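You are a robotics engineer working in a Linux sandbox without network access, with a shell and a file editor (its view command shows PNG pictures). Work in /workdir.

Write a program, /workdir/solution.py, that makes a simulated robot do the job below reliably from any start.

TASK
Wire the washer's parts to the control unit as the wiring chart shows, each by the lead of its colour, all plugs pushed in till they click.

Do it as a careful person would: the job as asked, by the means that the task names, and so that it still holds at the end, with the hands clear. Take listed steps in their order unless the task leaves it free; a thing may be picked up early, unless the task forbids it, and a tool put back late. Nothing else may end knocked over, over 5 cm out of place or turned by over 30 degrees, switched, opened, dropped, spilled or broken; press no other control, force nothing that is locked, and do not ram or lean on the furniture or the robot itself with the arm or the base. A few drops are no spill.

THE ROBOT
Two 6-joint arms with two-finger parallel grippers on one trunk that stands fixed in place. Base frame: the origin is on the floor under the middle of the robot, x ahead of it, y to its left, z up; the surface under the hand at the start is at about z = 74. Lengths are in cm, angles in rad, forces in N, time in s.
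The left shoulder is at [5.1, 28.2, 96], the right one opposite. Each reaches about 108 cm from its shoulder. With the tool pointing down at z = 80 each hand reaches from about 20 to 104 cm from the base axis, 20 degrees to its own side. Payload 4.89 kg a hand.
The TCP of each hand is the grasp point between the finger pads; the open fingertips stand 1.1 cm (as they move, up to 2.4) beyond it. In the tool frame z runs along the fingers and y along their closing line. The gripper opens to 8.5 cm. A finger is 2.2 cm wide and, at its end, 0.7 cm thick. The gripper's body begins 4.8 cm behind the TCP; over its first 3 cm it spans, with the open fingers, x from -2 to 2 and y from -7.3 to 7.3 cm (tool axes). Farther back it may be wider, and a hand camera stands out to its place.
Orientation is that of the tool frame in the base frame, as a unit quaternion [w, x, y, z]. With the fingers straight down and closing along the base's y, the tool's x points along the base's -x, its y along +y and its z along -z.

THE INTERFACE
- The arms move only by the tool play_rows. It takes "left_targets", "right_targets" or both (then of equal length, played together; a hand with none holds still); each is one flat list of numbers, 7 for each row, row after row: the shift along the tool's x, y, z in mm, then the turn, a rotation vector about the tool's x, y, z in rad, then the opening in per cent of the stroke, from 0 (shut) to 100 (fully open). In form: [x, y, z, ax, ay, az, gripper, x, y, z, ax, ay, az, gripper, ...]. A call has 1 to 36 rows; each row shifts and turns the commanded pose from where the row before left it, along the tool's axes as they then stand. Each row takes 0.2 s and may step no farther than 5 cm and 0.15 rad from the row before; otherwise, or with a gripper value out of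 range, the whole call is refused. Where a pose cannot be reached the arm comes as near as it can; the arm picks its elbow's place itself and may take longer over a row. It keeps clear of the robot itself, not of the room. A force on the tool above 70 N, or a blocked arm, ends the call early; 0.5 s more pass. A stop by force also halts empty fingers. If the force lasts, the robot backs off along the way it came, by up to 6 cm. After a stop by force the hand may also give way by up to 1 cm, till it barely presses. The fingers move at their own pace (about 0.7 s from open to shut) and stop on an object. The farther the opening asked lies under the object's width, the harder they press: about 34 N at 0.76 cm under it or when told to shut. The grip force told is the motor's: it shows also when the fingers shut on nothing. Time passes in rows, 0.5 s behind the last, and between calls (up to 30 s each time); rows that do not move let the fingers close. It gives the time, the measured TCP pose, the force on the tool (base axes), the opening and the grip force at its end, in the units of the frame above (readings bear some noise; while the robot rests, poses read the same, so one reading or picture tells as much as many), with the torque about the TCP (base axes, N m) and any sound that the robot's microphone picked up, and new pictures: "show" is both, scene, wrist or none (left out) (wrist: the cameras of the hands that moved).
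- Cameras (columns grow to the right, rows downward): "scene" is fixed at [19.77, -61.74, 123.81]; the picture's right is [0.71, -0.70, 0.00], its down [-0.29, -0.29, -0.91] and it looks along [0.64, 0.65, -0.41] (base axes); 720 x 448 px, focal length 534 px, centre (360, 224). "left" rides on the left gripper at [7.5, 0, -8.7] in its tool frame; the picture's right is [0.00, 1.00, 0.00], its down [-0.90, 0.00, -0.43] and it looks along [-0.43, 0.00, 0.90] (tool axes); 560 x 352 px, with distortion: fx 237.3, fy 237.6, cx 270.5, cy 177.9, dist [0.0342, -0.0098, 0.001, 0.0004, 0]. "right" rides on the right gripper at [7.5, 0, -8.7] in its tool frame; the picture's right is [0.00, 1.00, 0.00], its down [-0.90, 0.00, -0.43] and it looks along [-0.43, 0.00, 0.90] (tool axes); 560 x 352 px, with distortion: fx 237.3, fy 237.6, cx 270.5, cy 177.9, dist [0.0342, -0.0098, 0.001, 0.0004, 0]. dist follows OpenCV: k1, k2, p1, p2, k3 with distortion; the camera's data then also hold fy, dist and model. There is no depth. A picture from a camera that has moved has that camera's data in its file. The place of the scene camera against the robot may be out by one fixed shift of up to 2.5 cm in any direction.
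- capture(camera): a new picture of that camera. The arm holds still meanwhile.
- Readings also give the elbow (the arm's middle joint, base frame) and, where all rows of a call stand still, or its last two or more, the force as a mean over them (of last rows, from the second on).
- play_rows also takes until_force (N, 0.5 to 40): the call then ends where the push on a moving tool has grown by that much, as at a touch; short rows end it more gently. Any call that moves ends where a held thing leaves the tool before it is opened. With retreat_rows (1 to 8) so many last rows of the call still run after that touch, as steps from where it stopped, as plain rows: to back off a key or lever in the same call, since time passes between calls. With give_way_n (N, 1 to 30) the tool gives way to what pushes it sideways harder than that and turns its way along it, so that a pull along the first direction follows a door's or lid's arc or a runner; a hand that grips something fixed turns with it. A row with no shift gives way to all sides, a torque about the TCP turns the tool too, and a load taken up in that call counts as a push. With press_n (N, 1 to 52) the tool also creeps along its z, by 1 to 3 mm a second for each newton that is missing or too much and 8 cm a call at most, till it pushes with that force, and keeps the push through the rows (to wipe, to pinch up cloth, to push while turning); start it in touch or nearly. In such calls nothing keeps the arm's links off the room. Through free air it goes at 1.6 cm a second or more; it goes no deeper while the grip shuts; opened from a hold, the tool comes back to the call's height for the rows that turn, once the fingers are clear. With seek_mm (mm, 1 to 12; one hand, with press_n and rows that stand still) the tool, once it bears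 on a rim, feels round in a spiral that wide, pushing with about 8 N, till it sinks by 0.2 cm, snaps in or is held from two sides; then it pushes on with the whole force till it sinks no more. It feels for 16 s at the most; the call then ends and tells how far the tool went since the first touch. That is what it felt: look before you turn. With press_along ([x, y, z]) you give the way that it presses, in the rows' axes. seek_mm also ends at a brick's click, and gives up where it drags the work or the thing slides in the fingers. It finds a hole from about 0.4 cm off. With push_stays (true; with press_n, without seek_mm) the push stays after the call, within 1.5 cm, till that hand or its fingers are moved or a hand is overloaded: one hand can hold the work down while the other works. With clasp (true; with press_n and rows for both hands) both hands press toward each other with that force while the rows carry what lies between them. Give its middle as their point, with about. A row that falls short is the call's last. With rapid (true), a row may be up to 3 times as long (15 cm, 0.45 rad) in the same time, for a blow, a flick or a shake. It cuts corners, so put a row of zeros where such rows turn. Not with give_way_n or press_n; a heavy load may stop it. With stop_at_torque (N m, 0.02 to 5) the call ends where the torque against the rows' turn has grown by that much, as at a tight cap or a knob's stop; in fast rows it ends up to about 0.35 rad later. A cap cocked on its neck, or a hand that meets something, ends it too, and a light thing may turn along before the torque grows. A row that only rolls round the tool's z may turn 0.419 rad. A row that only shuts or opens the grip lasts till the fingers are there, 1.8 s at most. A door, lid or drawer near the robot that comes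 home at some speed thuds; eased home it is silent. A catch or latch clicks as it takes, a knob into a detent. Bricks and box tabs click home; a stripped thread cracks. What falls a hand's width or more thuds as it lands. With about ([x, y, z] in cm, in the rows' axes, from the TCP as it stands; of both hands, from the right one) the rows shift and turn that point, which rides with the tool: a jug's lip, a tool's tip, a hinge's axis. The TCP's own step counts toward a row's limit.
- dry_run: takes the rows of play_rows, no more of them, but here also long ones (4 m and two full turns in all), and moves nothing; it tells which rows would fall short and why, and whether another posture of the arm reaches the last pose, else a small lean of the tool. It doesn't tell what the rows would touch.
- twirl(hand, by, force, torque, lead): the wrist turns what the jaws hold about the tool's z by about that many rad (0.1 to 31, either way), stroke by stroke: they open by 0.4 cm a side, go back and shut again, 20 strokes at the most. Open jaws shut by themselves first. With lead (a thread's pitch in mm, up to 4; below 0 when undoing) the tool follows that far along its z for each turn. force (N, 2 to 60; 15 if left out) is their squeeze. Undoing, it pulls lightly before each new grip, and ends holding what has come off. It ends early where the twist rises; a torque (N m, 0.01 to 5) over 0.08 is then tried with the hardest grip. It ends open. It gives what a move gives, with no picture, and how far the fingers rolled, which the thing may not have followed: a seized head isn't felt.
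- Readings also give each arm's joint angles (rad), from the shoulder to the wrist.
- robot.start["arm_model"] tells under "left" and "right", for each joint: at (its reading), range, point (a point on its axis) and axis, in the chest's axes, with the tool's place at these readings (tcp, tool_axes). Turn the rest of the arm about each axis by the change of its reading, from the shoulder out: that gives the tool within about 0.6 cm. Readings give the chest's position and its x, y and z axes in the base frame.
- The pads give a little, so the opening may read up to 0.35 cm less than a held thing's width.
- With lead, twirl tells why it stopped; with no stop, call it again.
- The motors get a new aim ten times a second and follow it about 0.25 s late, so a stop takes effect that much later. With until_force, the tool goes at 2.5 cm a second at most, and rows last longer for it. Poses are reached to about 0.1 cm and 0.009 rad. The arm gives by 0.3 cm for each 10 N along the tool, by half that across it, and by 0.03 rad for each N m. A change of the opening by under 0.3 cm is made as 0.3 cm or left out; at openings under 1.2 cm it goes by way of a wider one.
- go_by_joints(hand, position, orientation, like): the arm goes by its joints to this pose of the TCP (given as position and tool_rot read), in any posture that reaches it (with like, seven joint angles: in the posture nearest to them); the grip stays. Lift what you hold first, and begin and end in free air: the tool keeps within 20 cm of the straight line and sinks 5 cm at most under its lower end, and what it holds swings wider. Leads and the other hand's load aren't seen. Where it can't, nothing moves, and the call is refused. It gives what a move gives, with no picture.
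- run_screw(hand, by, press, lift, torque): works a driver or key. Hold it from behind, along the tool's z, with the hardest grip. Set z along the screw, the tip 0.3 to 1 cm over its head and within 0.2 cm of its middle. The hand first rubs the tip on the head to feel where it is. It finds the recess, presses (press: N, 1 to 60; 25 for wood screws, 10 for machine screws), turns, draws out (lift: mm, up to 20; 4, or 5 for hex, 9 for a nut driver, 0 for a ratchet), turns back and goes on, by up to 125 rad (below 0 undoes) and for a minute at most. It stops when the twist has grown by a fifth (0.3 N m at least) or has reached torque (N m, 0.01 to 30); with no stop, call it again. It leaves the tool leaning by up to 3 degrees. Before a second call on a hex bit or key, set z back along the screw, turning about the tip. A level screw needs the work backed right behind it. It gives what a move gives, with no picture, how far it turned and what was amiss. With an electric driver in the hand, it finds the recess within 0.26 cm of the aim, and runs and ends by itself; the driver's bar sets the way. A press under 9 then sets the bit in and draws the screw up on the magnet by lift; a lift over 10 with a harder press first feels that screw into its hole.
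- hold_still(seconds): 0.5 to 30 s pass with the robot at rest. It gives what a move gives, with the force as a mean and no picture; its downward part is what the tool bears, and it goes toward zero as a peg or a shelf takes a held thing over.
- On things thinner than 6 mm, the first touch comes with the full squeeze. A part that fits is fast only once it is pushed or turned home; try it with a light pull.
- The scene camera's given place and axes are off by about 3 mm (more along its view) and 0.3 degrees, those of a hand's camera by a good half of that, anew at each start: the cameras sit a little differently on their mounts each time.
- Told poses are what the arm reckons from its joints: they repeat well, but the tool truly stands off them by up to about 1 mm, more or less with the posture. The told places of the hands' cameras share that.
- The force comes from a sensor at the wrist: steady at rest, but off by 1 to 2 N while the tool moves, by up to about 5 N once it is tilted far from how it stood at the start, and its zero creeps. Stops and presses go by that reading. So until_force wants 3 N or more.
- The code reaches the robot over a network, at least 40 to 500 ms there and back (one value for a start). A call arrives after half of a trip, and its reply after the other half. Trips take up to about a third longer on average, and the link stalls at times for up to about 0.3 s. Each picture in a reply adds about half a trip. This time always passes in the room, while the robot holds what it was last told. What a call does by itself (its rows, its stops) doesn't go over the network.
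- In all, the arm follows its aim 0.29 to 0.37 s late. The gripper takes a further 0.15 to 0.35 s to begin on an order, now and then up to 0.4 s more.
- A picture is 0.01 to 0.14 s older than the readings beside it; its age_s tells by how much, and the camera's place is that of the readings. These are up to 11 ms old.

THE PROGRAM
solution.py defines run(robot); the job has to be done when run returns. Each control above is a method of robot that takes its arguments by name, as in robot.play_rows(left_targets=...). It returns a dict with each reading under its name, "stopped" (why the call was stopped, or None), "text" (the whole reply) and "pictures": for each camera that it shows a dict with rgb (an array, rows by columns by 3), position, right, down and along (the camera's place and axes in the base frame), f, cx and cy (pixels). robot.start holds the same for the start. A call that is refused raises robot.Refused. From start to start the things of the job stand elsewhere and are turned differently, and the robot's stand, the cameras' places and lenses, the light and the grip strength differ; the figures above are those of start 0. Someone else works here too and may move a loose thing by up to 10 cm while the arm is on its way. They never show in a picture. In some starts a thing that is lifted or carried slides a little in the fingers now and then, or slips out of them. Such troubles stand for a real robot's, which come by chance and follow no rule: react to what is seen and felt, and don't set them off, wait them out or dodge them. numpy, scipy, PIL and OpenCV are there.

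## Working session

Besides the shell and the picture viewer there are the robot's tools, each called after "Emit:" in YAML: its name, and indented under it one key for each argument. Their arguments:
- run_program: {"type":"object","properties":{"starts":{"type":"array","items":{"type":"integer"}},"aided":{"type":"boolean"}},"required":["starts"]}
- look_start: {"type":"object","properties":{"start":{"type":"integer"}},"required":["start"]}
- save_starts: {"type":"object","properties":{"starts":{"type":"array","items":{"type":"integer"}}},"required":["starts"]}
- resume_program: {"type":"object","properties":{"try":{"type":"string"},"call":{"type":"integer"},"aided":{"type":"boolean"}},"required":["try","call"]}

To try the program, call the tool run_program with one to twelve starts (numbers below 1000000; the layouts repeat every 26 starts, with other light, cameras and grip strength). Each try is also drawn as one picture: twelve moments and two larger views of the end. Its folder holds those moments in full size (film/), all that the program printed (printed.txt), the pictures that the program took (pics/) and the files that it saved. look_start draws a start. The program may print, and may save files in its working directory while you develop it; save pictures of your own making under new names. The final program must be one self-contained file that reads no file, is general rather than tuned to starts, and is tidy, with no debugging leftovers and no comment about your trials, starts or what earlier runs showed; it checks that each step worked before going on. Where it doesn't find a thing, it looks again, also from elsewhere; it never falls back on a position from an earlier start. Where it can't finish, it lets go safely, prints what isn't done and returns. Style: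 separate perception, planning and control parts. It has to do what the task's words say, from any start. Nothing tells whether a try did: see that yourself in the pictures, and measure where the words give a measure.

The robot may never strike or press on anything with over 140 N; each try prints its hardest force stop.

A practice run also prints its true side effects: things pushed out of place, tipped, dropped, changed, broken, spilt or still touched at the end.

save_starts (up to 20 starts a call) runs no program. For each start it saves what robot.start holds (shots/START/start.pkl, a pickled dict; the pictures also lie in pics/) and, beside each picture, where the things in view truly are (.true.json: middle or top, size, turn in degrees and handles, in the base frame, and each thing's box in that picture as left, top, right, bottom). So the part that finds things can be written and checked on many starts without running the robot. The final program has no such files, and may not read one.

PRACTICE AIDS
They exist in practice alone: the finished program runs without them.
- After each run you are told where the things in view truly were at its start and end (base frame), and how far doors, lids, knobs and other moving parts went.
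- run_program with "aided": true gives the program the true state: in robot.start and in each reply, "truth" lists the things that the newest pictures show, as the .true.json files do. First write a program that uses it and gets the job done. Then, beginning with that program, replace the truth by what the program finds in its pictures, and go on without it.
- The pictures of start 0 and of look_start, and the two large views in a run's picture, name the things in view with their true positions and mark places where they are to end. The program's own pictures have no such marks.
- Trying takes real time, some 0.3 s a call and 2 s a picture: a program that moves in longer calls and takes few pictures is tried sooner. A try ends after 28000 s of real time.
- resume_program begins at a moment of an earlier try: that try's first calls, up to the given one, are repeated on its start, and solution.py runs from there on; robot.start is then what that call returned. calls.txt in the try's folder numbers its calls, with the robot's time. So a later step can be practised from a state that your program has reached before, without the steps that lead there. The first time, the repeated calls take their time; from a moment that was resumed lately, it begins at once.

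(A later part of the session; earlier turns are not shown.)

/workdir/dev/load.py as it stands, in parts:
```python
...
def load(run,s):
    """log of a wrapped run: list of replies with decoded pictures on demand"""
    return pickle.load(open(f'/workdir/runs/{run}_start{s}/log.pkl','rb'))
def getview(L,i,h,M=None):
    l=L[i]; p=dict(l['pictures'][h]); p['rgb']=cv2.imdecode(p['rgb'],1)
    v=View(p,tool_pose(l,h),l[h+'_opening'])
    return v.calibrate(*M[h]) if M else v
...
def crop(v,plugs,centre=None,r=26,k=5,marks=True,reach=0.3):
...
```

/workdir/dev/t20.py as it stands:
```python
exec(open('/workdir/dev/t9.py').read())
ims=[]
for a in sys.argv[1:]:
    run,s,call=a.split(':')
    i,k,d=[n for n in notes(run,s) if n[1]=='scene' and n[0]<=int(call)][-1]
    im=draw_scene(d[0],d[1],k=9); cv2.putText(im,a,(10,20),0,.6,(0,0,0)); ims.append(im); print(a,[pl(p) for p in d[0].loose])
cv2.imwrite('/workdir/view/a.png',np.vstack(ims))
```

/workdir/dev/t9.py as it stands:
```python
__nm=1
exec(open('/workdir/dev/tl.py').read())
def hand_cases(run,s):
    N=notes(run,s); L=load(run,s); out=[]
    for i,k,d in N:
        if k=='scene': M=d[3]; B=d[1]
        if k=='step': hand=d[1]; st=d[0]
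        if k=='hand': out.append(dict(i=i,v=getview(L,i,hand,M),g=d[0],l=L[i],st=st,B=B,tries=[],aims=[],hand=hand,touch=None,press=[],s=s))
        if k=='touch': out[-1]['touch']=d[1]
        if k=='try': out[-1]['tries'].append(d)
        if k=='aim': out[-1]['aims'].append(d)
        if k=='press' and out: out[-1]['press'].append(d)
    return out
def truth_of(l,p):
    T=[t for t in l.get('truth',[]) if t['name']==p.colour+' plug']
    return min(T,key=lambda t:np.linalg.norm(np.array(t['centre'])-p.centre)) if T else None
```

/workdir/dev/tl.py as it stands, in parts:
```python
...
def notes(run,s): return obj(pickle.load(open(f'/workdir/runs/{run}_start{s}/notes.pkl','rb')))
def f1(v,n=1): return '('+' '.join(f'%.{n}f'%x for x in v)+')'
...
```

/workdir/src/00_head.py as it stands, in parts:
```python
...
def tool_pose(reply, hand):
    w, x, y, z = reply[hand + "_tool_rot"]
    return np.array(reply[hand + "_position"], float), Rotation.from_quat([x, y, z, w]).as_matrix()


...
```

```bash
cd /workdir; cat dev/t19.py; cat > dev/t23.py <<'EOF'
# per-call dump: RUN S HAND a-b [colour]
exec(open('/workdir/dev/t9.py').read())
run,s,h,rng=sys.argv[1:5]; a,b=map(int,rng.split('-')); L=load(run,s)
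for i in range(a,b+1):
    l=L[i]; n,name,kw=l['call']; p,ax=tool_pose(l,h)
    t=''
    if len(sys.argv)>5:
        T=[t for t in l.get('truth',[]) if t['name']==sys.argv[5]+' plug']
        if T: T=min(T,key=lambda t:np.linalg.norm(np.array(t['centre'])-p)); t=f"{f1(T['centre'],2)} {T['yaw']:.0f}"
    print(i,'%.0f'%l['time'],{k:v for k,v in kw.items() if k in('until_force','press_n')},[k[0]+str(len(v)//7) for k,v in kw.items() if 'targets' in k],f1(p,2),'F',f1(l[h+'_wrist_force'],0),'o%.2f'%l[h+'_opening'],l.get('heard') or '',(l['stopped'] or '')[:70],t)
EOF
python3 dev/t23.py 012 19 left 134-183 yellow; grep -n "70\|force" runs/012_start21/calls.txt | grep -i "stop" | grep -v "grown\|touch" | head -5
```

```text
exec(open('/workdir/dev/t9.py').read())
run,s,colour,h=sys.argv[1:5]; L=load(run,s)
for rng in sys.argv[5:]:
    a,b=map(int,rng.split('-'))
    for i in range(a,b):
        l=L[i]; p,ax=tool_pose(l,h)
        T=[t for t in l.get('truth',[]) if t['name']==colour+' plug']
        t=min(T,key=lambda t:np.linalg.norm(np.array(t['centre'])-p)) if T else None
        print(i,l['time'],f1(p),'z',f1(ax[:,2],2),'o',l[h+'_opening'],l[h+'_wrist_force'],l[h+'_torque'],t and (t['centre'],t['yaw'],t['tilt'],t['foot_top_z']),list(l['pictures']),str(l['stopped'] or '')[:60])
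    print()
134 354 {} ['l4'] (81.67 9.27 80.92) F (0 0 1) o1.99   (83.00 8.90 78.50) -90
135 356 {'until_force': 5} ['l14'] (82.71 9.23 80.75) F (-0 0 1) o1.99  stopped in row 10 (left hand): the force on the tool changed by as muc (84.00 8.90 78.30) -90
136 358 {} ['l2'] (82.26 8.69 80.91) F (0 0 1) o1.99   (83.50 8.30 78.50) -91
137 359 {} ['l1'] (82.56 8.77 80.78) F (0 0 1) o1.99   (83.80 8.40 78.40) -91
138 372 {'press_n': 11} ['l3'] (83.22 8.76 80.95) F (-0 -1 1) o1.97  stopped in row 3 (left hand): it sank and bears again, or is held from (84.50 8.40 78.50) -91
139 374 {} ['l3'] (83.24 8.76 80.97) F (-9 0 3) o1.97   (84.50 8.40 78.50) -91
140 375 {} ['l3'] (83.27 8.78 80.98) F (-17 1 4) o1.97   (84.50 8.40 78.50) -91
141 376 {} ['l3'] (83.38 8.76 81.00) F (-24 3 5) o1.97   (84.60 8.40 78.50) -91
142 378 {} ['l3'] (83.43 8.75 81.01) F (-33 3 6) o1.97   (84.60 8.40 78.50) -91
143 379 {} ['l3'] (83.69 8.76 80.98) F (-33 4 7) o1.97   (84.60 8.40 78.50) -91
144 380 {} ['l3'] (83.98 8.73 80.96) F (-33 4 6) o1.97   (84.60 8.40 78.50) -91
145 382 {} ['l3'] (84.32 8.73 80.93) F (-33 4 5) o1.97   (84.60 8.40 78.50) -91
146 383 {} ['l2'] (84.28 8.73 80.91) F (-8 -0 1) o1.97   (84.60 8.40 78.50) -91
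147 384 {} ['l1'] (84.26 8.74 80.91) F (0 -1 -1) o1.97   (84.60 8.40 78.50) -91
148 385 {} ['l1'] (84.26 8.74 81.01) F (0 0 0) o2.93   (84.60 8.40 78.50) -91
149 386 {} ['l3'] (83.59 9.61 85.84) F (1 0 1) o2.93   (84.60 8.40 78.50) -91
150 388 {} ['l2'] (79.92 9.64 90.01) F (0 -0 0) o2.93   (84.60 8.40 78.50) -91
151 391 {} ['l10', 'r10'] (76.04 10.24 89.02) F (1 0 1) o1.32   (84.60 8.40 78.50) -91
152 393 {} ['l6', 'r6'] (64.90 15.27 94.98) F (1 0 1) o1.32   (84.60 8.40 78.50) -91
153 395 {} ['l6', 'r6'] (66.11 31.29 88.91) F (0 1 0) o1.32   (84.60 8.40 78.50) -91
154 397 {} ['l6', 'r6'] (72.00 45.22 88.96) F (0 0 1) o1.32   (84.60 8.40 78.50) -91
155 400 {} ['l9', 'r9'] (82.94 31.30 89.05) F (1 0 -0) o1.32   (84.60 8.40 78.50) -91
156 402 {} ['l4', 'r4'] (82.80 27.28 88.92) F (0 0 0) o1.32   (84.60 8.40 78.50) -91
157 403 {} ['l6', 'r6'] (82.55 25.34 88.86) F (0 0 0) o1.32   (84.60 8.40 78.50) -91
158 408 {} ['r7'] (82.56 25.32 88.91) F (0 -0 0) o1.32   (84.60 8.40 78.50) -91
159 410 {} ['l6'] (79.39 8.40 89.03) F (1 1 1) o2.93   (84.60 8.40 78.50) -91
160 411 {} ['l4'] (79.31 8.35 84.16) F (0 0 0) o2.93   (84.60 8.40 78.50) -91
161 414 {'until_force': 6} ['l4'] (80.37 8.33 80.29) F (-0 0 1) o2.93   (84.60 8.40 78.50) -91
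162 415 {} ['l1'] (80.37 8.34 80.30) F (0 0 1) o1.01   (84.60 8.40 78.50) -91
163 416 {} ['l3'] (80.67 8.32 80.25) F (-0 0 1) o1.01   (84.60 8.40 78.50) -91
164 418 {} ['l3'] (80.92 8.33 80.31) F (-3 0 1) o1.03   (84.60 8.40 78.50) -91
165 419 {} ['l3'] (80.93 8.26 80.28) F (-12 0 2) o1.03   (84.60 8.40 78.50) -90
166 420 {} ['l3'] (81.02 8.25 80.23) F (-19 -0 2) o1.03   (84.60 8.40 78.40) -90
167 422 {} ['l3'] (81.05 8.20 80.12) F (-27 0 1) o1.03   (84.60 8.40 78.40) -89
168 423 {} ['l3'] (81.15 8.20 80.16) F (-31 1 2) o1.03   (84.70 8.40 78.40) -89
169 424 {} ['l3'] (81.18 8.20 80.18) F (-39 2 4) o1.03   (84.70 8.40 78.40) -89
170 426 {} ['l3'] (81.25 8.21 80.18) F (-51 5 5) o1.03   (84.80 8.40 78.40) -89
171 427 {} ['l3'] (81.15 8.25 80.17) F (-11 -1 -0) o1.03   (84.80 8.40 78.40) -90
172 428 {} ['l1'] (81.09 8.32 80.19) F (-3 -1 -0) o1.03   (84.80 8.40 78.40) -91
173 429 {} ['l1'] (80.89 8.36 80.31) F (1 1 1) o1.01   (84.80 8.40 78.40) -91
174 430 {} ['l1'] (80.82 8.30 80.29) F (1 0 0) o2.93   (84.80 8.40 78.40) -91
175 432 {} ['l3'] (79.53 8.33 85.11) F (1 1 0) o2.93   (84.80 8.40 78.40) -91
176 433 {} ['l2'] (79.54 8.31 89.98) F (0 0 -0) o2.93   (84.80 8.40 78.40) -91
177 436 {} ['l10', 'r10'] (76.03 10.24 89.07) F (0 0 0) o1.32   (84.80 8.40 78.40) -91
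178 438 {} ['l6', 'r6'] (64.97 15.27 94.97) F (0 0 1) o1.32   (84.80 8.40 78.40) -91
179 440 {} ['l6', 'r6'] (65.94 31.32 89.00) F (-0 0 1) o1.32   (84.80 8.40 78.40) -91
180 442 {} ['l6', 'r6'] (71.99 45.34 89.03) F (0 -0 1) o1.32   (84.80 8.40 78.40) -91
181 445 {} ['l9', 'r9'] (83.06 31.24 88.88) F (0 0 0) o1.32   (84.80 8.40 78.40) -91
182 446 {} ['l4', 'r4'] (82.76 27.25 88.92) F (0 0 0) o1.32   (84.80 8.40 78.40) -91
183 448 {} ['l6', 'r6'] (82.59 25.29 88.89) F (-0 0 -0) o1.32   (84.80 8.40 78.40) -91
```

```bash
cd /workdir; python3 dev/t19.py 012 19 yellow left 128-146 157-158 183-184 235-236 | cut -c1-220; cat > dev/t24.py <<'EOF'
# crops around a point: RUN S x,y,z r k call:hand...
exec(open('/workdir/dev/t9.py').read())
run,s=sys.argv[1:3]; P=np.array(eval(sys.argv[3]),float); r,k=int(sys.argv[4]),int(sys.argv[5]); L=load(run,s)
M=[d for i,kk,d in notes(run,s) if kk=='scene'][0][3]
ims=[]
for a in sys.argv[6:]:
    i,h=a.split(':'); v=getview(L,int(i),{'l':'left','r':'right'}[h],M); im=crop(v,[],P,r,k); cv2.putText(im,a,(5,15),0,.5,(255,255,255)); ims.append(im)
n=max(1,1500//ims[0].shape[1])
while len(ims)%n and len(ims)>n: ims.append(ims[0]*0)
cv2.imwrite('/workdir/view/a.png',np.vstack([np.hstack(ims[i:i+n]) for i in range(0,len(ims),n)]))
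EOF
python3 dev/t24.py 012 19 84,8.4,78.5 60 4 133:l 151:l 160:l 177:l 186:l 367:l
```

```text
128 334.8 (80.1 25.1 79.6) z (0.24 0.11 -0.96) o 2.76 [-0.3, 0.1, 0.9] [0.01, 0.0, 0.0] ([81.3, 26.5, 74.8], -2.0, 90, [74.0, 75.6]) [] 
129 336.6 (80.6 25.3 77.2) z (0.25 0.12 -0.96) o 2.76 [0.0, 0.8, 0.7] [-0.1, 0.0, -0.03] ([81.3, 26.5, 74.8], -2.0, 90, [74.0, 75.6]) [] 
130 338.1 (80.6 25.2 77.2) z (0.25 0.12 -0.96) o 1.99 [0.1, 0.3, 3.2] [-0.05, 0.08, -0.01] ([81.2, 26.5, 74.9], -1.0, 90, [74.0, 75.7]) [] 
131 349.5 (80.2 8.4 84.3) z (0.15 -0.00 -0.99) o 1.99 [-0.1, 0.3, 0.8] [-0.03, -0.01, 0.01] ([81.4, 8.5, 81.9], -89.0, 91, [80.9, 82.9]) [] 
132 350.8 (80.2 8.3 81.0) z (0.15 -0.00 -0.99) o 1.99 [0.0, 0.8, 0.9] [-0.08, 0.0, -0.01] ([81.5, 8.4, 78.5], -89.0, 91, [77.5, 79.5]) [] 
133 352.1 (80.2 8.3 80.8) z (0.15 -0.00 -0.99) o 1.99 [0.7, 0.6, 0.9] [-0.05, 0.13, -0.01] ([81.5, 8.4, 78.4], -89.0, 91, [77.4, 79.4]) ['left'] 
134 353.8 (81.7 9.3 80.9) z (0.15 -0.18 -0.97) o 1.99 [0.0, 0.2, 0.9] [0.03, 0.01, -0.01] ([83.0, 8.9, 78.5], -90.0, 92, [77.6, 79.4]) [] 
135 356.4 (82.7 9.2 80.8) z (0.15 -0.18 -0.97) o 1.99 [-0.3, 0.5, 1.0] [-0.05, 0.01, 0.01] ([84.0, 8.9, 78.3], -90.0, 91, [77.5, 79.2]) [] stopped in row 10 (left hand): the force on the tool changed
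136 357.6 (82.3 8.7 80.9) z (0.15 -0.18 -0.97) o 1.99 [0.3, 0.4, 1.1] [-0.01, 0.07, -0.03] ([83.5, 8.3, 78.5], -91.0, 91, [77.6, 79.4]) [] 
137 358.6 (82.6 8.8 80.8) z (0.14 -0.19 -0.97) o 1.99 [0.5, 0.3, 1.2] [0.0, 0.09, -0.02] ([83.8, 8.4, 78.4], -91.0, 91, [77.5, 79.2]) [] 
138 372.2 (83.2 8.8 81.0) z (0.15 -0.17 -0.97) o 1.97 [-0.2, -1.2, 1.4] [0.06, 0.02, -0.07] ([84.5, 8.4, 78.5], -91.0, 90, [77.6, 79.3]) [] stopped in row 3 (left hand): it sank and bears again, or is
139 373.5 (83.2 8.8 81.0) z (0.14 -0.17 -0.98) o 1.97 [-8.8, 0.3, 2.8] [0.03, 0.21, -0.03] ([84.5, 8.4, 78.5], -91.0, 90, [77.7, 79.3]) [] 
140 374.9 (83.3 8.8 81.0) z (0.13 -0.17 -0.98) o 1.97 [-16.7, 0.8, 3.7] [0.06, 0.33, -0.03] ([84.5, 8.4, 78.5], -91.0, 90, [77.7, 79.4]) [] 
141 376.2 (83.4 8.8 81.0) z (0.12 -0.17 -0.98) o 1.97 [-24.1, 3.0, 4.6] [0.19, 0.47, -0.01] ([84.6, 8.4, 78.5], -91.0, 89, [77.7, 79.4]) [] 
142 377.5 (83.4 8.8 81.0) z (0.12 -0.16 -0.98) o 1.97 [-32.6, 3.4, 6.5] [0.24, 0.58, -0.01] ([84.6, 8.4, 78.5], -91.0, 89, [77.7, 79.4]) [] 
143 378.9 (83.7 8.8 81.0) z (0.11 -0.16 -0.98) o 1.97 [-32.6, 4.0, 6.6] [0.17, 0.65, -0.02] ([84.6, 8.4, 78.5], -91.0, 89, [77.7, 79.4]) [] 
144 380.2 (84.0 8.7 81.0) z (0.11 -0.16 -0.98) o 1.97 [-33.2, 3.9, 6.0] [0.21, 0.61, 0.0] ([84.6, 8.4, 78.5], -91.0, 90, [77.7, 79.3]) [] 
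145 381.6 (84.3 8.7 80.9) z (0.11 -0.16 -0.98) o 1.97 [-33.0, 3.8, 4.8] [0.23, 0.63, -0.02] ([84.6, 8.4, 78.5], -91.0, 90, [77.7, 79.3]) [] 

157 402.9 (82.5 25.3 88.9) z (-0.46 0.00 -0.89) o 1.32 [0.4, 0.4, 0.1] [-0.03, 0.04, 0.07] ([84.6, 8.4, 78.5], -91.0, 91, [77.6, 79.3]) ['right', 'left'] 

183 447.5 (82.6 25.3 88.9) z (-0.46 0.00 -0.89) o 1.32 [-0.3, 0.4, -0.2] [-0.06, -0.04, 0.04] ([84.8, 8.4, 78.4], -91.0, 93, [77.5, 79.3]) ['right', 'left'] 

235 536.7 (82.6 25.3 88.9) z (-0.46 -0.00 -0.89) o 1.32 [0.8, 0.6, -0.4] [-0.08, 0.11, 0.06] ([84.8, 8.4, 78.4], -90.0, 93, [77.5, 79.3]) ['right', 'left'] 
```

View /workdir/view/a.png

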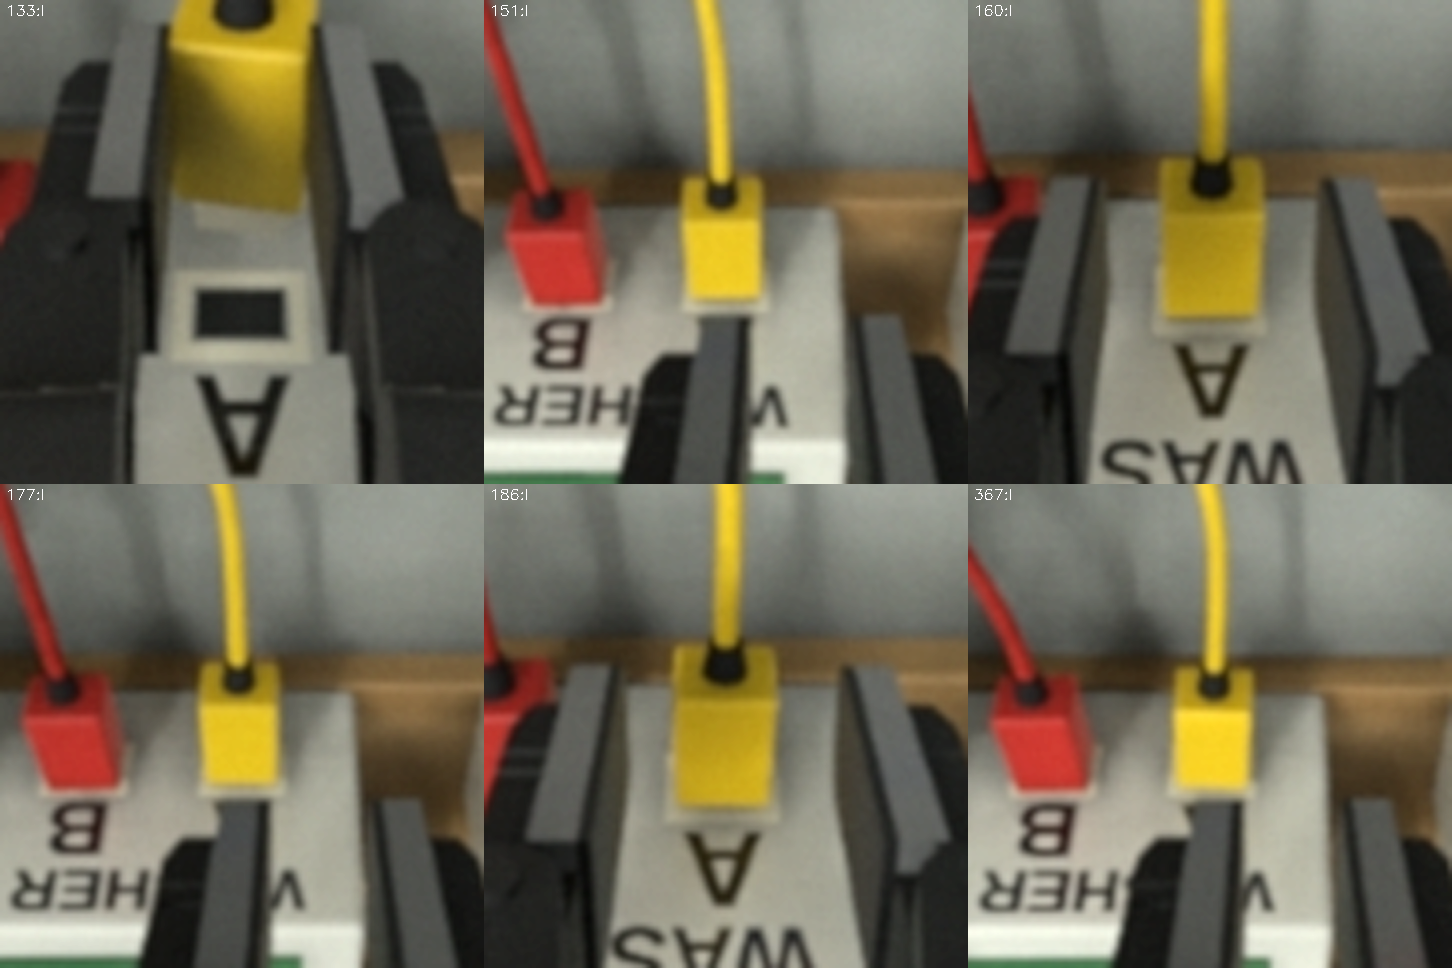

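```bash
cd /workdir; cat > dev/t25.py <<'EOF'
exec(open('/workdir/dev/t9.py').read())
for s in sys.argv[2:]:
    N=notes(sys.argv[1],s); L=load(sys.argv[1],s); out={}
    for i,k,d in N:
        if k=='step': st=d[0]; h=d[1]; key=st.socket
        if k=='scene': key=None
        if k=='press' and key is not None: out.setdefault(key,[]).append((d[0],d[1],d[2],L[i][h+'_wrist_force']))
    print(s,' '.join(f"{k}:"+'/'.join('%.0f'%x[0] for x in v[1:])+('' if v[-1][2] else 'NO') for k,v in sorted(out.items())))
EOF
python3 dev/t25.py 012 10 12 14 15 16 17 18 19 20 21 22 23; python3 dev/t23.py 012 19 left 187-198 yellow;  python3 dev/t23.py 012 19 left 213-224 yellow
```

```text
10 0:9/16/17 1:10/18/15 2:9/14/16 3:10/19/14 4:10/13 5:9/12/17 6:9/11/17 7:10/14/14 8:8/16/15 9:10/11
12 0:9/18/14 1:9/15/14 2:8/8 3:12/12/13 4:9/12/16 5:9/18/16 6:16/16/21 7:12/10 8:10/17/14 9:14/17/20
14 0:10/17/16 1:9/12/15 2:12/10 3:10/15/15/19 4:16/25/32/32/31NO 5:12/16/14 6:10/17/14 7:10/10 8:10/16/17 9:11/14/16/22
15 0:10/12/15 1:12/15/14 2:17/15 3: 4:12/22/26/25 5:11/16/15 6:11/11 7:11/9 8:11/13 9:
16 1:10/8 2:12/18/15 3:9/17/15 4:9/12 5:15/12 6:16/18/22 7:12/9 8:9/18/16 9:10/9
17 0:10/15 1:9/12/14 2:10/8 3: 4: 5:10/16/17/25 6:10/17/13 7:16/14 9:15/20/20
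18 0:9/18/15 1: 2:9/10 3:9/16/17/23 4:8/15/23/22 5:8/16/12 6:9/11/13 7:8/18/24/30/31/29 8:16/24/20 9:9/16/12
19 0:9/9 1:8/9 2:9/17/24/33/33/33/33NO 3:9/12/16 4:9/10 5:16/14 6:9/18/15 7:8/16/12 8:8/12/16 9:9/18/13
20 0:9/16/13 1:10/10 2:11/17/15 3:8/16/15/21 4:9/10 5:9/18/20/21 6:9/18/14 7:8/16/14 8: 9:9/16/13
21 0:9/8 1:8/13/14 2:9/17/14 3:8/16/16 4:10/12/15 5:9/9/14 6:8/18/16 7:9/10 8:10/16/15 9:9/16/11
22 0:9/16/16 1:9/18/14 2:12/20/29/34/32/37NO 3:9/17/14 4:8/16/24/22 5:8/15/15 6:9/17/25/22 7:9/13/15 8:10/10 9:11/13/14
23 0:9/18/22/23 1:9/9 2:9/16/15/21 3:10/19/15 4:9/17/16 5:8/17/25/20 6:10/16/24/31/29 7:10/18/15 8:10/16/16 9:10/17/16/24
187 458 {'until_force': 6} ['l5'] (80.56 8.40 80.07) F (-0 1 1) o2.93   (84.80 8.40 78.40) -91
188 460 {} ['l1'] (80.57 8.41 80.08) F (-0 1 1) o1.01   (84.80 8.40 78.40) -91
189 461 {} ['l3'] (80.86 8.41 80.12) F (-0 0 1) o1.01   (84.80 8.40 78.40) -91
190 462 {} ['l3'] (81.12 8.39 80.14) F (-3 0 1) o1.01   (84.80 8.40 78.40) -91
191 464 {} ['l3'] (81.17 8.36 80.11) F (-11 1 2) o1.03   (84.80 8.40 78.40) -90
192 465 {} ['l3'] (81.19 8.33 80.10) F (-21 2 4) o1.03   (84.80 8.40 78.40) -90
193 466 {} ['l3'] (81.22 8.32 80.11) F (-29 3 6) o1.03   (84.80 8.40 78.40) -90
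194 468 {} ['l3'] (81.24 8.30 80.13) F (-37 4 6) o1.03   (84.80 8.40 78.40) -90
195 469 {} ['l3'] (81.27 8.30 80.14) F (-44 6 7) o1.03   (84.80 8.40 78.40) -90
196 470 {} ['l2'] (81.29 8.29 80.15) F (-53 6 8) o1.08   (84.80 8.40 78.40) -90
197 472 {} ['l3'] (81.18 8.30 80.10) F (-14 -0 3) o1.03   (84.80 8.40 78.40) -90
198 473 {} ['l1'] (81.13 8.32 80.08) F (-2 -1 1) o1.03   (84.80 8.40 78.40) -90
213 503 {'until_force': 6} ['l5'] (80.63 8.30 80.11) F (0 0 1) o2.93   (84.80 8.40 78.40) -90
214 504 {} ['l1'] (80.62 8.30 80.10) F (0 1 1) o1.01   (84.80 8.40 78.40) -90
215 506 {} ['l3'] (80.92 8.32 80.04) F (-0 1 0) o1.01   (84.80 8.40 78.40) -90
216 507 {} ['l3'] (81.13 8.31 80.06) F (-3 0 1) o1.01   (84.80 8.40 78.40) -90
217 508 {} ['l3'] (81.19 8.29 80.06) F (-12 1 3) o1.03   (84.80 8.40 78.40) -90
218 510 {} ['l3'] (81.21 8.28 80.07) F (-20 4 4) o1.03   (84.80 8.40 78.40) -90
219 511 {} ['l3'] (81.24 8.27 80.08) F (-28 4 6) o1.03   (84.80 8.40 78.40) -90
220 512 {} ['l3'] (81.24 8.26 80.07) F (-37 5 7) o1.03   (84.80 8.40 78.40) -90
221 514 {} ['l3'] (81.27 8.24 80.09) F (-45 5 9) o1.03   (84.80 8.40 78.40) -90
222 515 {} ['l2'] (81.32 8.24 80.13) F (-54 6 10) o1.08   (84.80 8.40 78.40) -90
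223 516 {} ['l3'] (81.21 8.26 80.05) F (-13 1 3) o1.03   (84.80 8.40 78.40) -90
224 517 {} ['l1'] (81.16 8.29 80.03) F (-3 -1 1) o1.03   (84.80 8.40 78.40) -90
```

```bash
cd /workdir; cat > dev/t26.py <<'EOF'
# RUN S COLOUR: truth of both plugs whenever it changes
exec(open('/workdir/dev/t9.py').read())
run,s,c=sys.argv[1:4]; L=load(run,s); last=None
for i,l in enumerate(L):
    T=[t for t in l.get('truth',[]) if t['name']==c+' plug']
    if not T: continue
    cur=np.array([t['centre'] for t in T])
    if last is None or cur.shape!=last.shape or np.abs(cur-last).max()>float(sys.argv[4]): print(i,'%.0f'%l['time'],[(f1(t['centre']),t['yaw']+90) for t in T],f1(l['left_position']),f1(l['right_position'])); last=cur
EOF
python3 dev/t26.py 012 16 red 1.0 | head -40; python3 dev/t20.py 012:16:69 012:16:97 012:16:215 012:16:247 > /dev/null
```

```text
0 0 [('(63.2 36.5 74.8)', 90.0), ('(69.2 -18.6 74.8)', -82.0)] (52.6 19.6 110.8) (51.2 -22.5 113.1)
76 218 [('(63.4 37.2 74.8)', 61.0), ('(81.5 4.3 82.0)', 0.0)] (59.8 41.4 95.8) (80.1 4.3 84.5)
77 220 [('(63.4 37.2 74.8)', 61.0), ('(81.5 4.3 78.5)', 0.0)] (59.8 41.4 95.8) (80.1 4.3 81.0)
79 223 [('(63.4 37.2 74.9)', 61.0), ('(82.8 4.7 78.4)', 0.0)] (59.8 41.4 95.8) (81.4 4.7 80.8)
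80 226 [('(63.4 37.2 74.9)', 61.0), ('(84.0 4.7 78.4)', 0.0)] (59.8 41.4 95.8) (82.7 4.7 80.9)
222 569 [('(61.2 32.5 74.8)', 80.0), ('(85.0 4.2 78.5)', 1.0)] (80.2 -4.2 84.2) (59.8 -46.5 96.1)
223 570 [('(55.3 13.0 49.7)', 156.0), ('(85.0 4.2 78.5)', 1.0)] (80.2 -4.2 80.7) (59.8 -46.5 96.1)
224 572 [('(58.8 -13.7 47.3)', 187.0), ('(85.0 4.2 78.5)', 1.0)] (80.3 -4.2 80.7) (59.8 -46.5 96.1)
225 573 [('(57.0 -3.6 45.3)', 188.0), ('(85.0 4.2 78.5)', 1.0)] (81.6 -3.8 80.7) (59.8 -46.5 96.1)
226 576 [('(56.6 0.5 45.9)', 178.0), ('(85.0 4.2 78.5)', 1.0)] (82.8 -3.7 80.7) (59.8 -46.5 96.1)
227 577 [('(56.9 -1.0 45.7)', 174.0), ('(85.0 4.2 78.5)', 1.0)] (82.3 -4.3 80.7) (59.8 -46.5 96.1)
```

View /workdir/view/a.png

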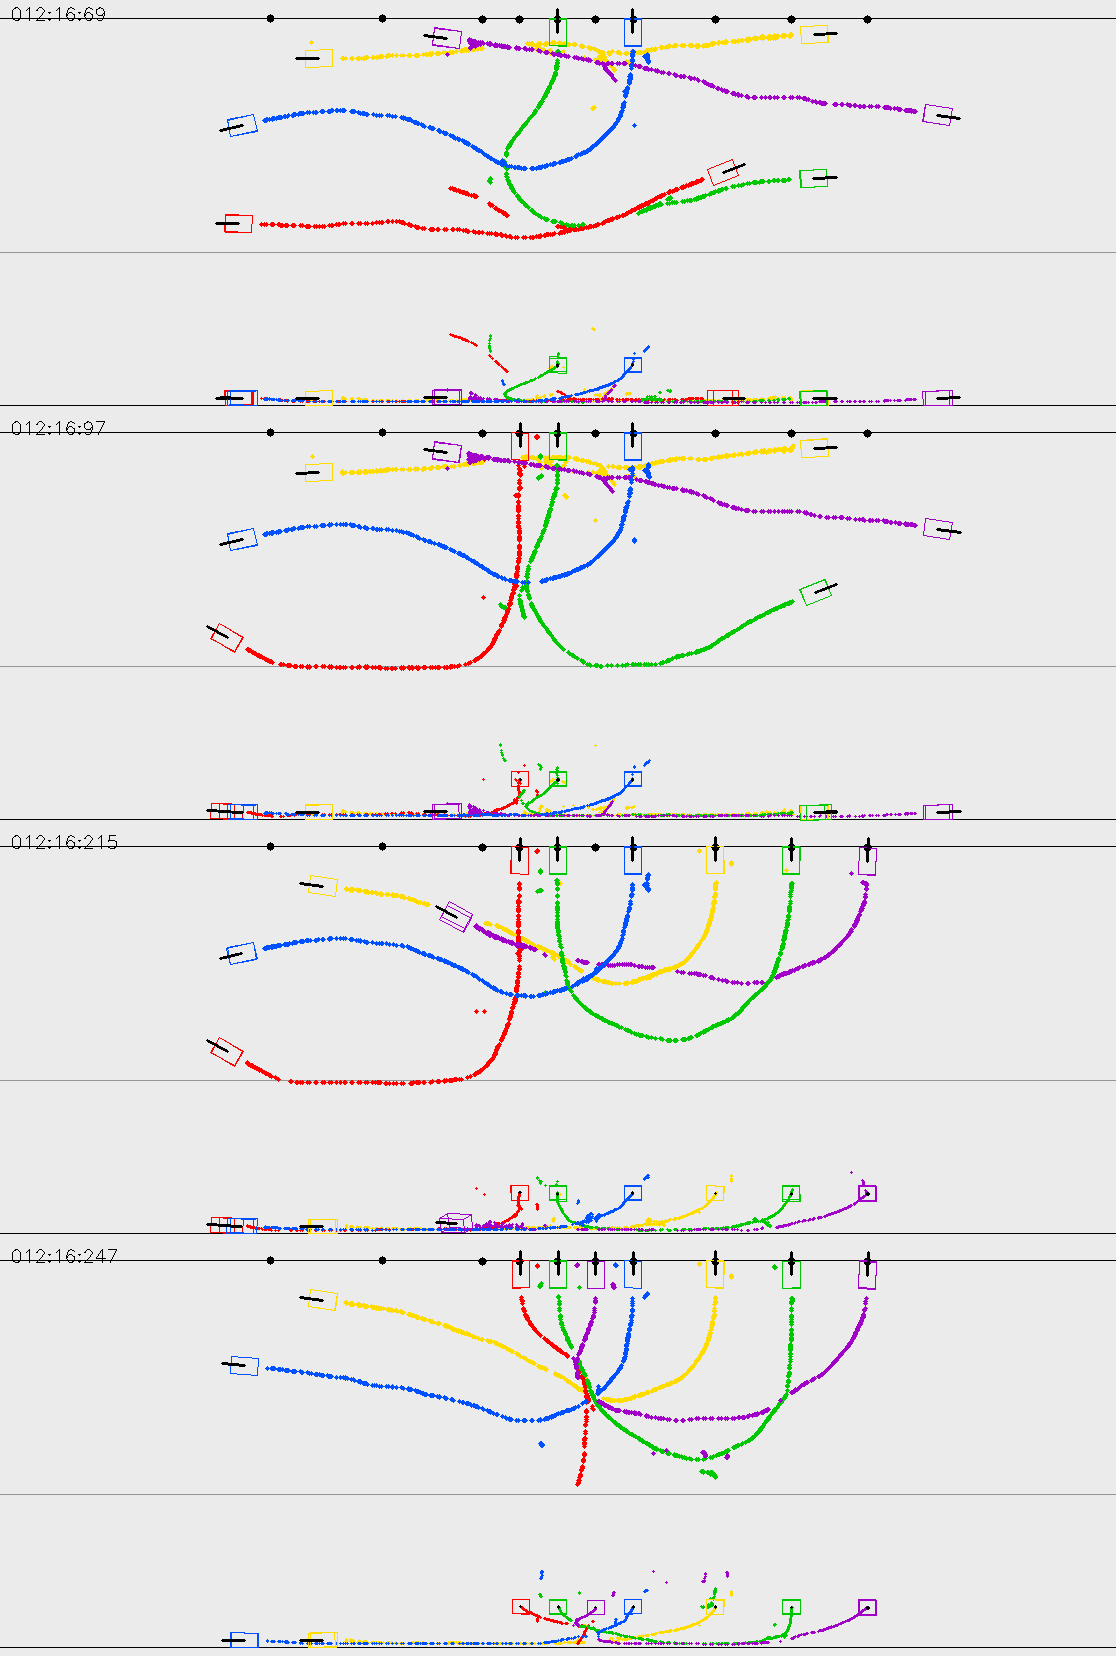

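```bash
cd /workdir; python3 - <<'EOF'
exec(open('/workdir/dev/t9.py').read())
L=load('012',21)
for i,l in enumerate(L):
    s=l.get('stopped') or ''
    if s and 'changed by as much' not in s and 'sank' not in s and 'snap' not in s: print(i,s)
from collections import Counter
c=Counter()
for s in (10,12,14,15,16,17,18,19,20,21,22,23):
    for l in load('012',s):
        import re
        c[re.sub(r'[-\d.]+','#',(l.get('stopped') or ''))[:150]]+=1
for k,v in c.most_common(): print(v,k)
EOF
python3 dev/tl.py 012 14 20 22 23 | cut -c1-300 | grep -n "NO\|!!\|==\|^#[0-9]* [0-9+/]* |P\|) (0\.[0-9]* [-0-9.]* [-0-9.]*)(.*) (0"
```

```text
278 stopped in row 1 (left hand): the force on the tool passed its limit at 70 N (the readings are from after the stop); the commanded pose is now the measured one
4236 
63 stopped in row # (left hand): the force on the tool changed by as much as was asked; the commanded pose now lies on the row's line, as far along as th
61 stopped in row # (right hand): the force on the tool changed by as much as was asked; the commanded pose now lies on the row's line, as far along as t
57 stopped in row # (left hand): it sank and bears again, or is held from two sides; the commanded pose is now the measured one
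52 stopped in row # (right hand): it sank and bears again, or is held from two sides; the commanded pose is now the measured one
2 stopped in row # (right hand): the held thing left the tool; the commanded pose is now the measured one
1 stopped in row # (left hand): the force on the tool passed its limit at # N (the readings are from after the stop); the commanded pose is now the meas
1:== 14
3:#48 9+1/1 L gre(66.9 22.0 74.8) h88 r-0 p0 f0.90 ->4 q0 c0.32 (-0.3 0.0 0.3) o3.1 e0 z(8 -7) |hand (0.05 0.04) (7 0) s(0.07 0.05) |t(-0.01 0.12) 0 | (0.54 0.03 0.31)(3 1 0) |P31.4 0.82 NO
4:#79 8+2/1 |P16.4 1.04 click
19:== 20
25:#151 5+5/5 R blu(83.5 -18.0 74.9) h-93 r0 p-0 f0.84 ->shift q1 c0.06 (0.5 -0.4 0.1) o4.9 e0 z(-0 20) spot(78.5 -12.0) z(0.34 0.00 -0.94) !!setback ('stopped in row 7 (right hand): the held thing left the tool; the commanded pose is now the measured one',)
34:== 22
44:#247 3+7/7 L yel(80.1 29.7 74.8) h101 r0 p-0 f0.89 ->2 q0 c0.21 (-0.3 -0.0 -0.1) o3.1 e0 z(8 -7) |hand (0.01 0.12) (7 -0) s(0.04 0.09) |t(-0.06 0.19) 0 | (0.46 0.03 0.11)(4 2 -0) |P37.2 0.88 NO
45:#279 2+8/7 |P12.9 0.81 click
47:#328 1+9/9 L red(65.0 49.6 74.8) h90 r-0 p-1 f0.86 ->0 q0 c0.01 (-0.3 0.0 -0.3) o2.9 e0 z(14 -0) |hand (-0.02 -0.03) (-1 -8) s(0.05 0.10) |t(-0.22 0.17) -0 | (0.36 -0.05 -0.07)(-1 1 -1) (0.33 -0.08 -0.09)(1 1 1) (0.35 -0.07 -0.15)(0 0 1) spot(77.9 42.0) z(0.26 0.00 -0.97)
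50:== 23
```

```bash
cd /workdir; python3 dev/t19.py 012 21 yellow left 273-283 | cut -c1-220; python3 dev/t19.py 012 22 red left 332-352 | cut -c1-220; python3 dev/t24.py 012 21 84,27.1,75 70 4 275:l 266:l 268:l
```

```text
273 807.8 (82.8 27.3 89.0) z (-0.47 -0.00 -0.88) o 1.29 [1.6, 1.7, 0.6] [-0.25, 0.18, 0.11] ([84.7, 27.6, 74.8], -20.0, 90, [74.0, 75.6]) [] 
274 810.4 (81.3 28.1 89.1) z (0.34 -0.05 -0.94) o 5.07 [-1.1, -1.2, -0.2] [0.21, -0.17, 0.04] ([84.7, 27.6, 74.8], -20.0, 90, [74.0, 75.6]) [] 
275 812.6 (81.3 28.0 82.0) z (0.34 -0.05 -0.94) o 5.07 [-1.3, -1.3, -0.1] [0.2, -0.16, 0.05] ([84.7, 27.6, 74.8], -20.0, 90, [74.0, 75.6]) ['left'] 
276 814.4 (82.4 27.9 79.3) z (0.34 -0.05 -0.94) o 5.07 [-1.0, -1.8, -0.2] [0.25, -0.12, 0.06] ([84.7, 27.6, 74.8], -20.0, 90, [74.0, 75.6]) [] 
277 816.5 (83.1 27.9 76.9) z (0.34 -0.05 -0.94) o 5.07 [-1.5, -1.5, -0.1] [0.23, -0.18, 0.06] ([84.7, 27.6, 74.8], -20.0, 90, [74.0, 75.6]) [] 
278 818.1 (83.1 27.8 77.3) z (0.34 -0.04 -0.94) o 3.04 [-1.2, -1.3, 1.9] [0.21, -0.16, 0.02] ([84.9, 28.0, 74.8], -12.0, 89, [74.0, 75.6]) [] stopped in row 1 (left hand): the force on the tool passed i
279 822.8 (77.3 28.0 80.4) z (0.32 -0.09 -0.94) o 3.04 [-0.8, -1.4, -0.3] [0.22, -0.11, 0.04] ([79.0, 27.9, 77.9], -18.0, 88, [77.0, 78.8]) [] 
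280 825.1 (77.2 28.0 77.3) z (0.32 -0.09 -0.94) o 3.04 [-1.0, -1.1, 0.0] [0.19, -0.11, 0.04] ([79.0, 28.0, 74.8], -18.0, 88, [74.0, 75.7]) [] 
281 826.9 (77.2 28.0 77.3) z (0.33 -0.09 -0.94) o 5.3 [-1.4, -1.4, -0.2] [0.2, -0.18, 0.04] ([79.0, 28.0, 74.8], -17.0, 90, [74.0, 75.6]) [] 
282 828.6 (75.5 28.5 82.0) z (0.33 -0.09 -0.94) o 5.3 [-1.0, -1.3, -0.2] [0.18, -0.13, 0.0] ([79.0, 28.0, 74.8], -17.0, 90, [74.0, 75.6]) [] 

332 761.1 (65.0 48.1 79.3) z (0.01 0.25 -0.97) o 2.88 [-0.2, -0.4, 0.2] [0.04, -0.04, -0.01] ([65.1, 50.1, 74.8], 0.0, 90, [74.0, 75.6]) [] 
333 762.8 (65.0 48.7 76.7) z (0.00 0.25 -0.97) o 2.88 [-0.6, -0.6, 0.1] [0.06, -0.09, -0.02] ([65.1, 50.1, 74.8], 0.0, 90, [74.0, 75.6]) [] 
334 764.1 (65.0 48.7 76.7) z (0.00 0.25 -0.97) o 1.88 [-0.5, -0.6, -0.1] [0.08, -0.07, -0.02] ([65.0, 50.1, 74.8], 0.0, 90, [74.0, 75.6]) [] 
335 774.0 (79.8 41.9 83.9) z (0.26 0.00 -0.97) o 1.93 [0.1, 0.3, -0.5] [-0.09, -0.01, -0.01] ([81.2, 41.9, 82.0], -90.0, 98, [80.9, 83.1]) [] 
336 775.3 (79.9 41.9 80.4) z (0.26 0.00 -0.97) o 1.93 [0.6, 0.0, -0.3] [-0.01, 0.06, 0.01] ([81.3, 41.9, 78.5], -90.0, 98, [77.5, 79.6]) [] 
337 776.6 (79.8 42.0 80.4) z (0.27 -0.00 -0.96) o 1.93 [0.6, -0.4, -0.7] [0.03, 0.04, 0.03] ([81.3, 42.0, 78.5], -89.0, 98, [77.4, 79.6]) ['left'] 
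338 777.9 (81.5 42.5 80.6) z (0.14 0.03 -0.99) o 1.93 [0.2, -0.4, -0.6] [0.03, 0.0, 0.01] ([82.7, 42.6, 78.6], -90.0, 91, [77.7, 79.4]) [] 
339 780.9 (82.8 42.5 80.6) z (0.13 0.02 -0.99) o 1.93 [-0.4, -0.4, -0.7] [0.03, 0.03, 0.0] ([84.0, 42.6, 78.6], -90.0, 90, [77.7, 79.4]) [] stopped in row 12 (left hand): the force on the tool changed
340 782.5 (82.1 41.9 80.3) z (0.26 0.02 -0.97) o 1.88 [1.0, 0.2, -0.7] [-0.04, 0.11, 0.02] ([83.5, 42.0, 78.4], -89.0, 98, [77.3, 79.5]) [] 
341 783.3 (82.5 42.0 80.3) z (0.26 0.03 -0.97) o 1.88 [0.3, 0.3, -0.2] [-0.07, 0.03, 0.01] ([83.9, 42.1, 78.4], -89.0, 98, [77.4, 79.5]) [] 
342 795.4 (83.0 42.0 80.3) z (0.24 0.01 -0.97) o 1.88 [-0.2, -0.4, -0.6] [0.03, 0.06, 0.01] ([84.4, 42.0, 78.3], -90.0, 96, [77.3, 79.3]) [] stopped in row 3 (left hand): it sank and bears again, or is
343 796.4 (82.1 42.0 80.6) z (0.26 0.02 -0.97) o 1.88 [0.6, 0.1, -0.5] [-0.03, 0.05, 0.0] ([83.5, 42.1, 78.6], -89.0, 96, [77.6, 79.7]) [] 
344 797.3 (82.4 41.9 80.6) z (0.26 0.03 -0.97) o 1.88 [0.5, 0.0, -1.0] [-0.02, 0.02, 0.0] ([83.8, 42.0, 78.7], -89.0, 96, [77.6, 79.7]) [] 
345 809.5 (83.0 41.9 80.3) z (0.24 0.04 -0.97) o 1.88 [-0.3, 0.5, -0.7] [0.01, 0.05, 0.07] ([84.3, 42.0, 78.3], -89.0, 95, [77.4, 79.3]) [] stopped in row 3 (left hand): it sank and bears again, or is
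346 810.6 (82.1 42.0 80.0) z (0.25 0.03 -0.97) o 1.88 [0.9, -0.2, -0.7] [0.03, 0.08, 0.02] ([83.5, 42.0, 78.1], -90.0, 96, [77.1, 79.1]) [] 
347 811.5 (82.5 42.0 80.1) z (0.25 0.03 -0.97) o 1.88 [0.3, 0.1, -0.7] [-0.02, 0.02, 0.0] ([83.9, 42.1, 78.1], -90.0, 96, [77.1, 79.1]) [] 
348 818.7 (83.0 41.9 80.2) z (0.25 0.03 -0.97) o 1.88 [-0.5, 0.2, 0.0] [0.01, -0.01, 0.05] ([84.3, 42.0, 78.3], -89.0, 97, [77.2, 79.3]) [] stopped in row 3 (left hand): it sank and bears again, or is
349 820.0 (80.1 42.0 80.3) z (0.25 0.03 -0.97) o 1.88 [0.6, 0.1, -0.8] [-0.01, 0.05, 0.0] ([81.5, 42.0, 78.4], -90.0, 97, [77.3, 79.4]) [] 
350 822.5 (77.1 42.0 83.9) z (0.25 0.03 -0.97) o 1.88 [0.1, 0.1, -0.7] [0.0, -0.02, -0.02] ([78.5, 42.0, 82.0], -90.0, 97, [81.0, 83.1]) [] 
351 824.0 (76.9 42.0 83.8) z (0.26 -0.00 -0.96) o 1.88 [0.8, 0.1, -1.0] [-0.02, 0.06, 0.0] ([78.3, 42.0, 82.0], -90.0, 98, [80.9, 83.0]) [] 
```

View /workdir/view/a.png

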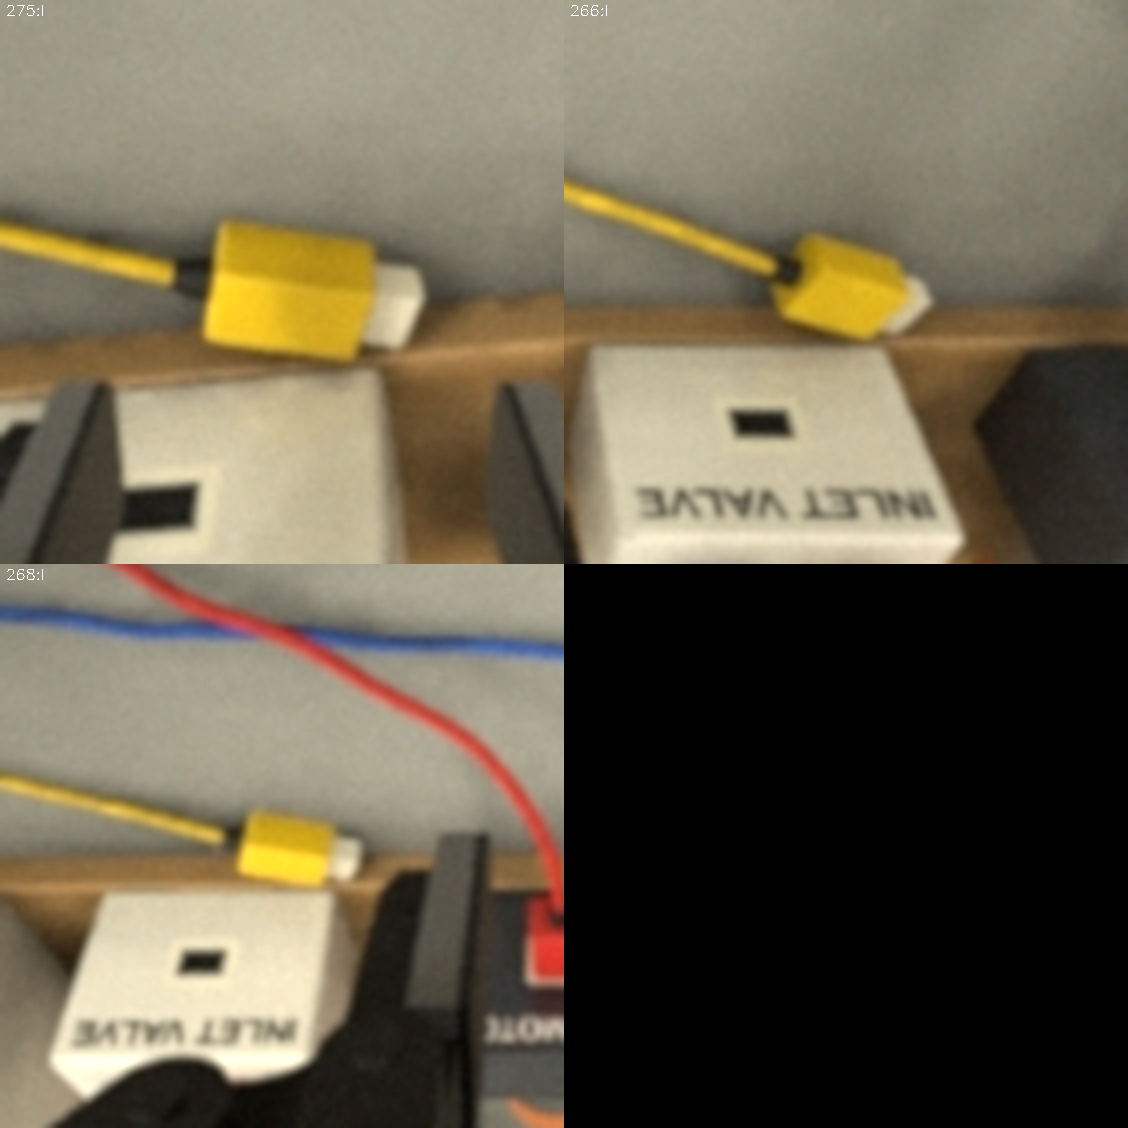

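```bash
cd /workdir; python3 dev/t20.py 012:17:90 012:17:119 012:17:346 012:23:43 > /dev/null
```

```text
(no output)
```

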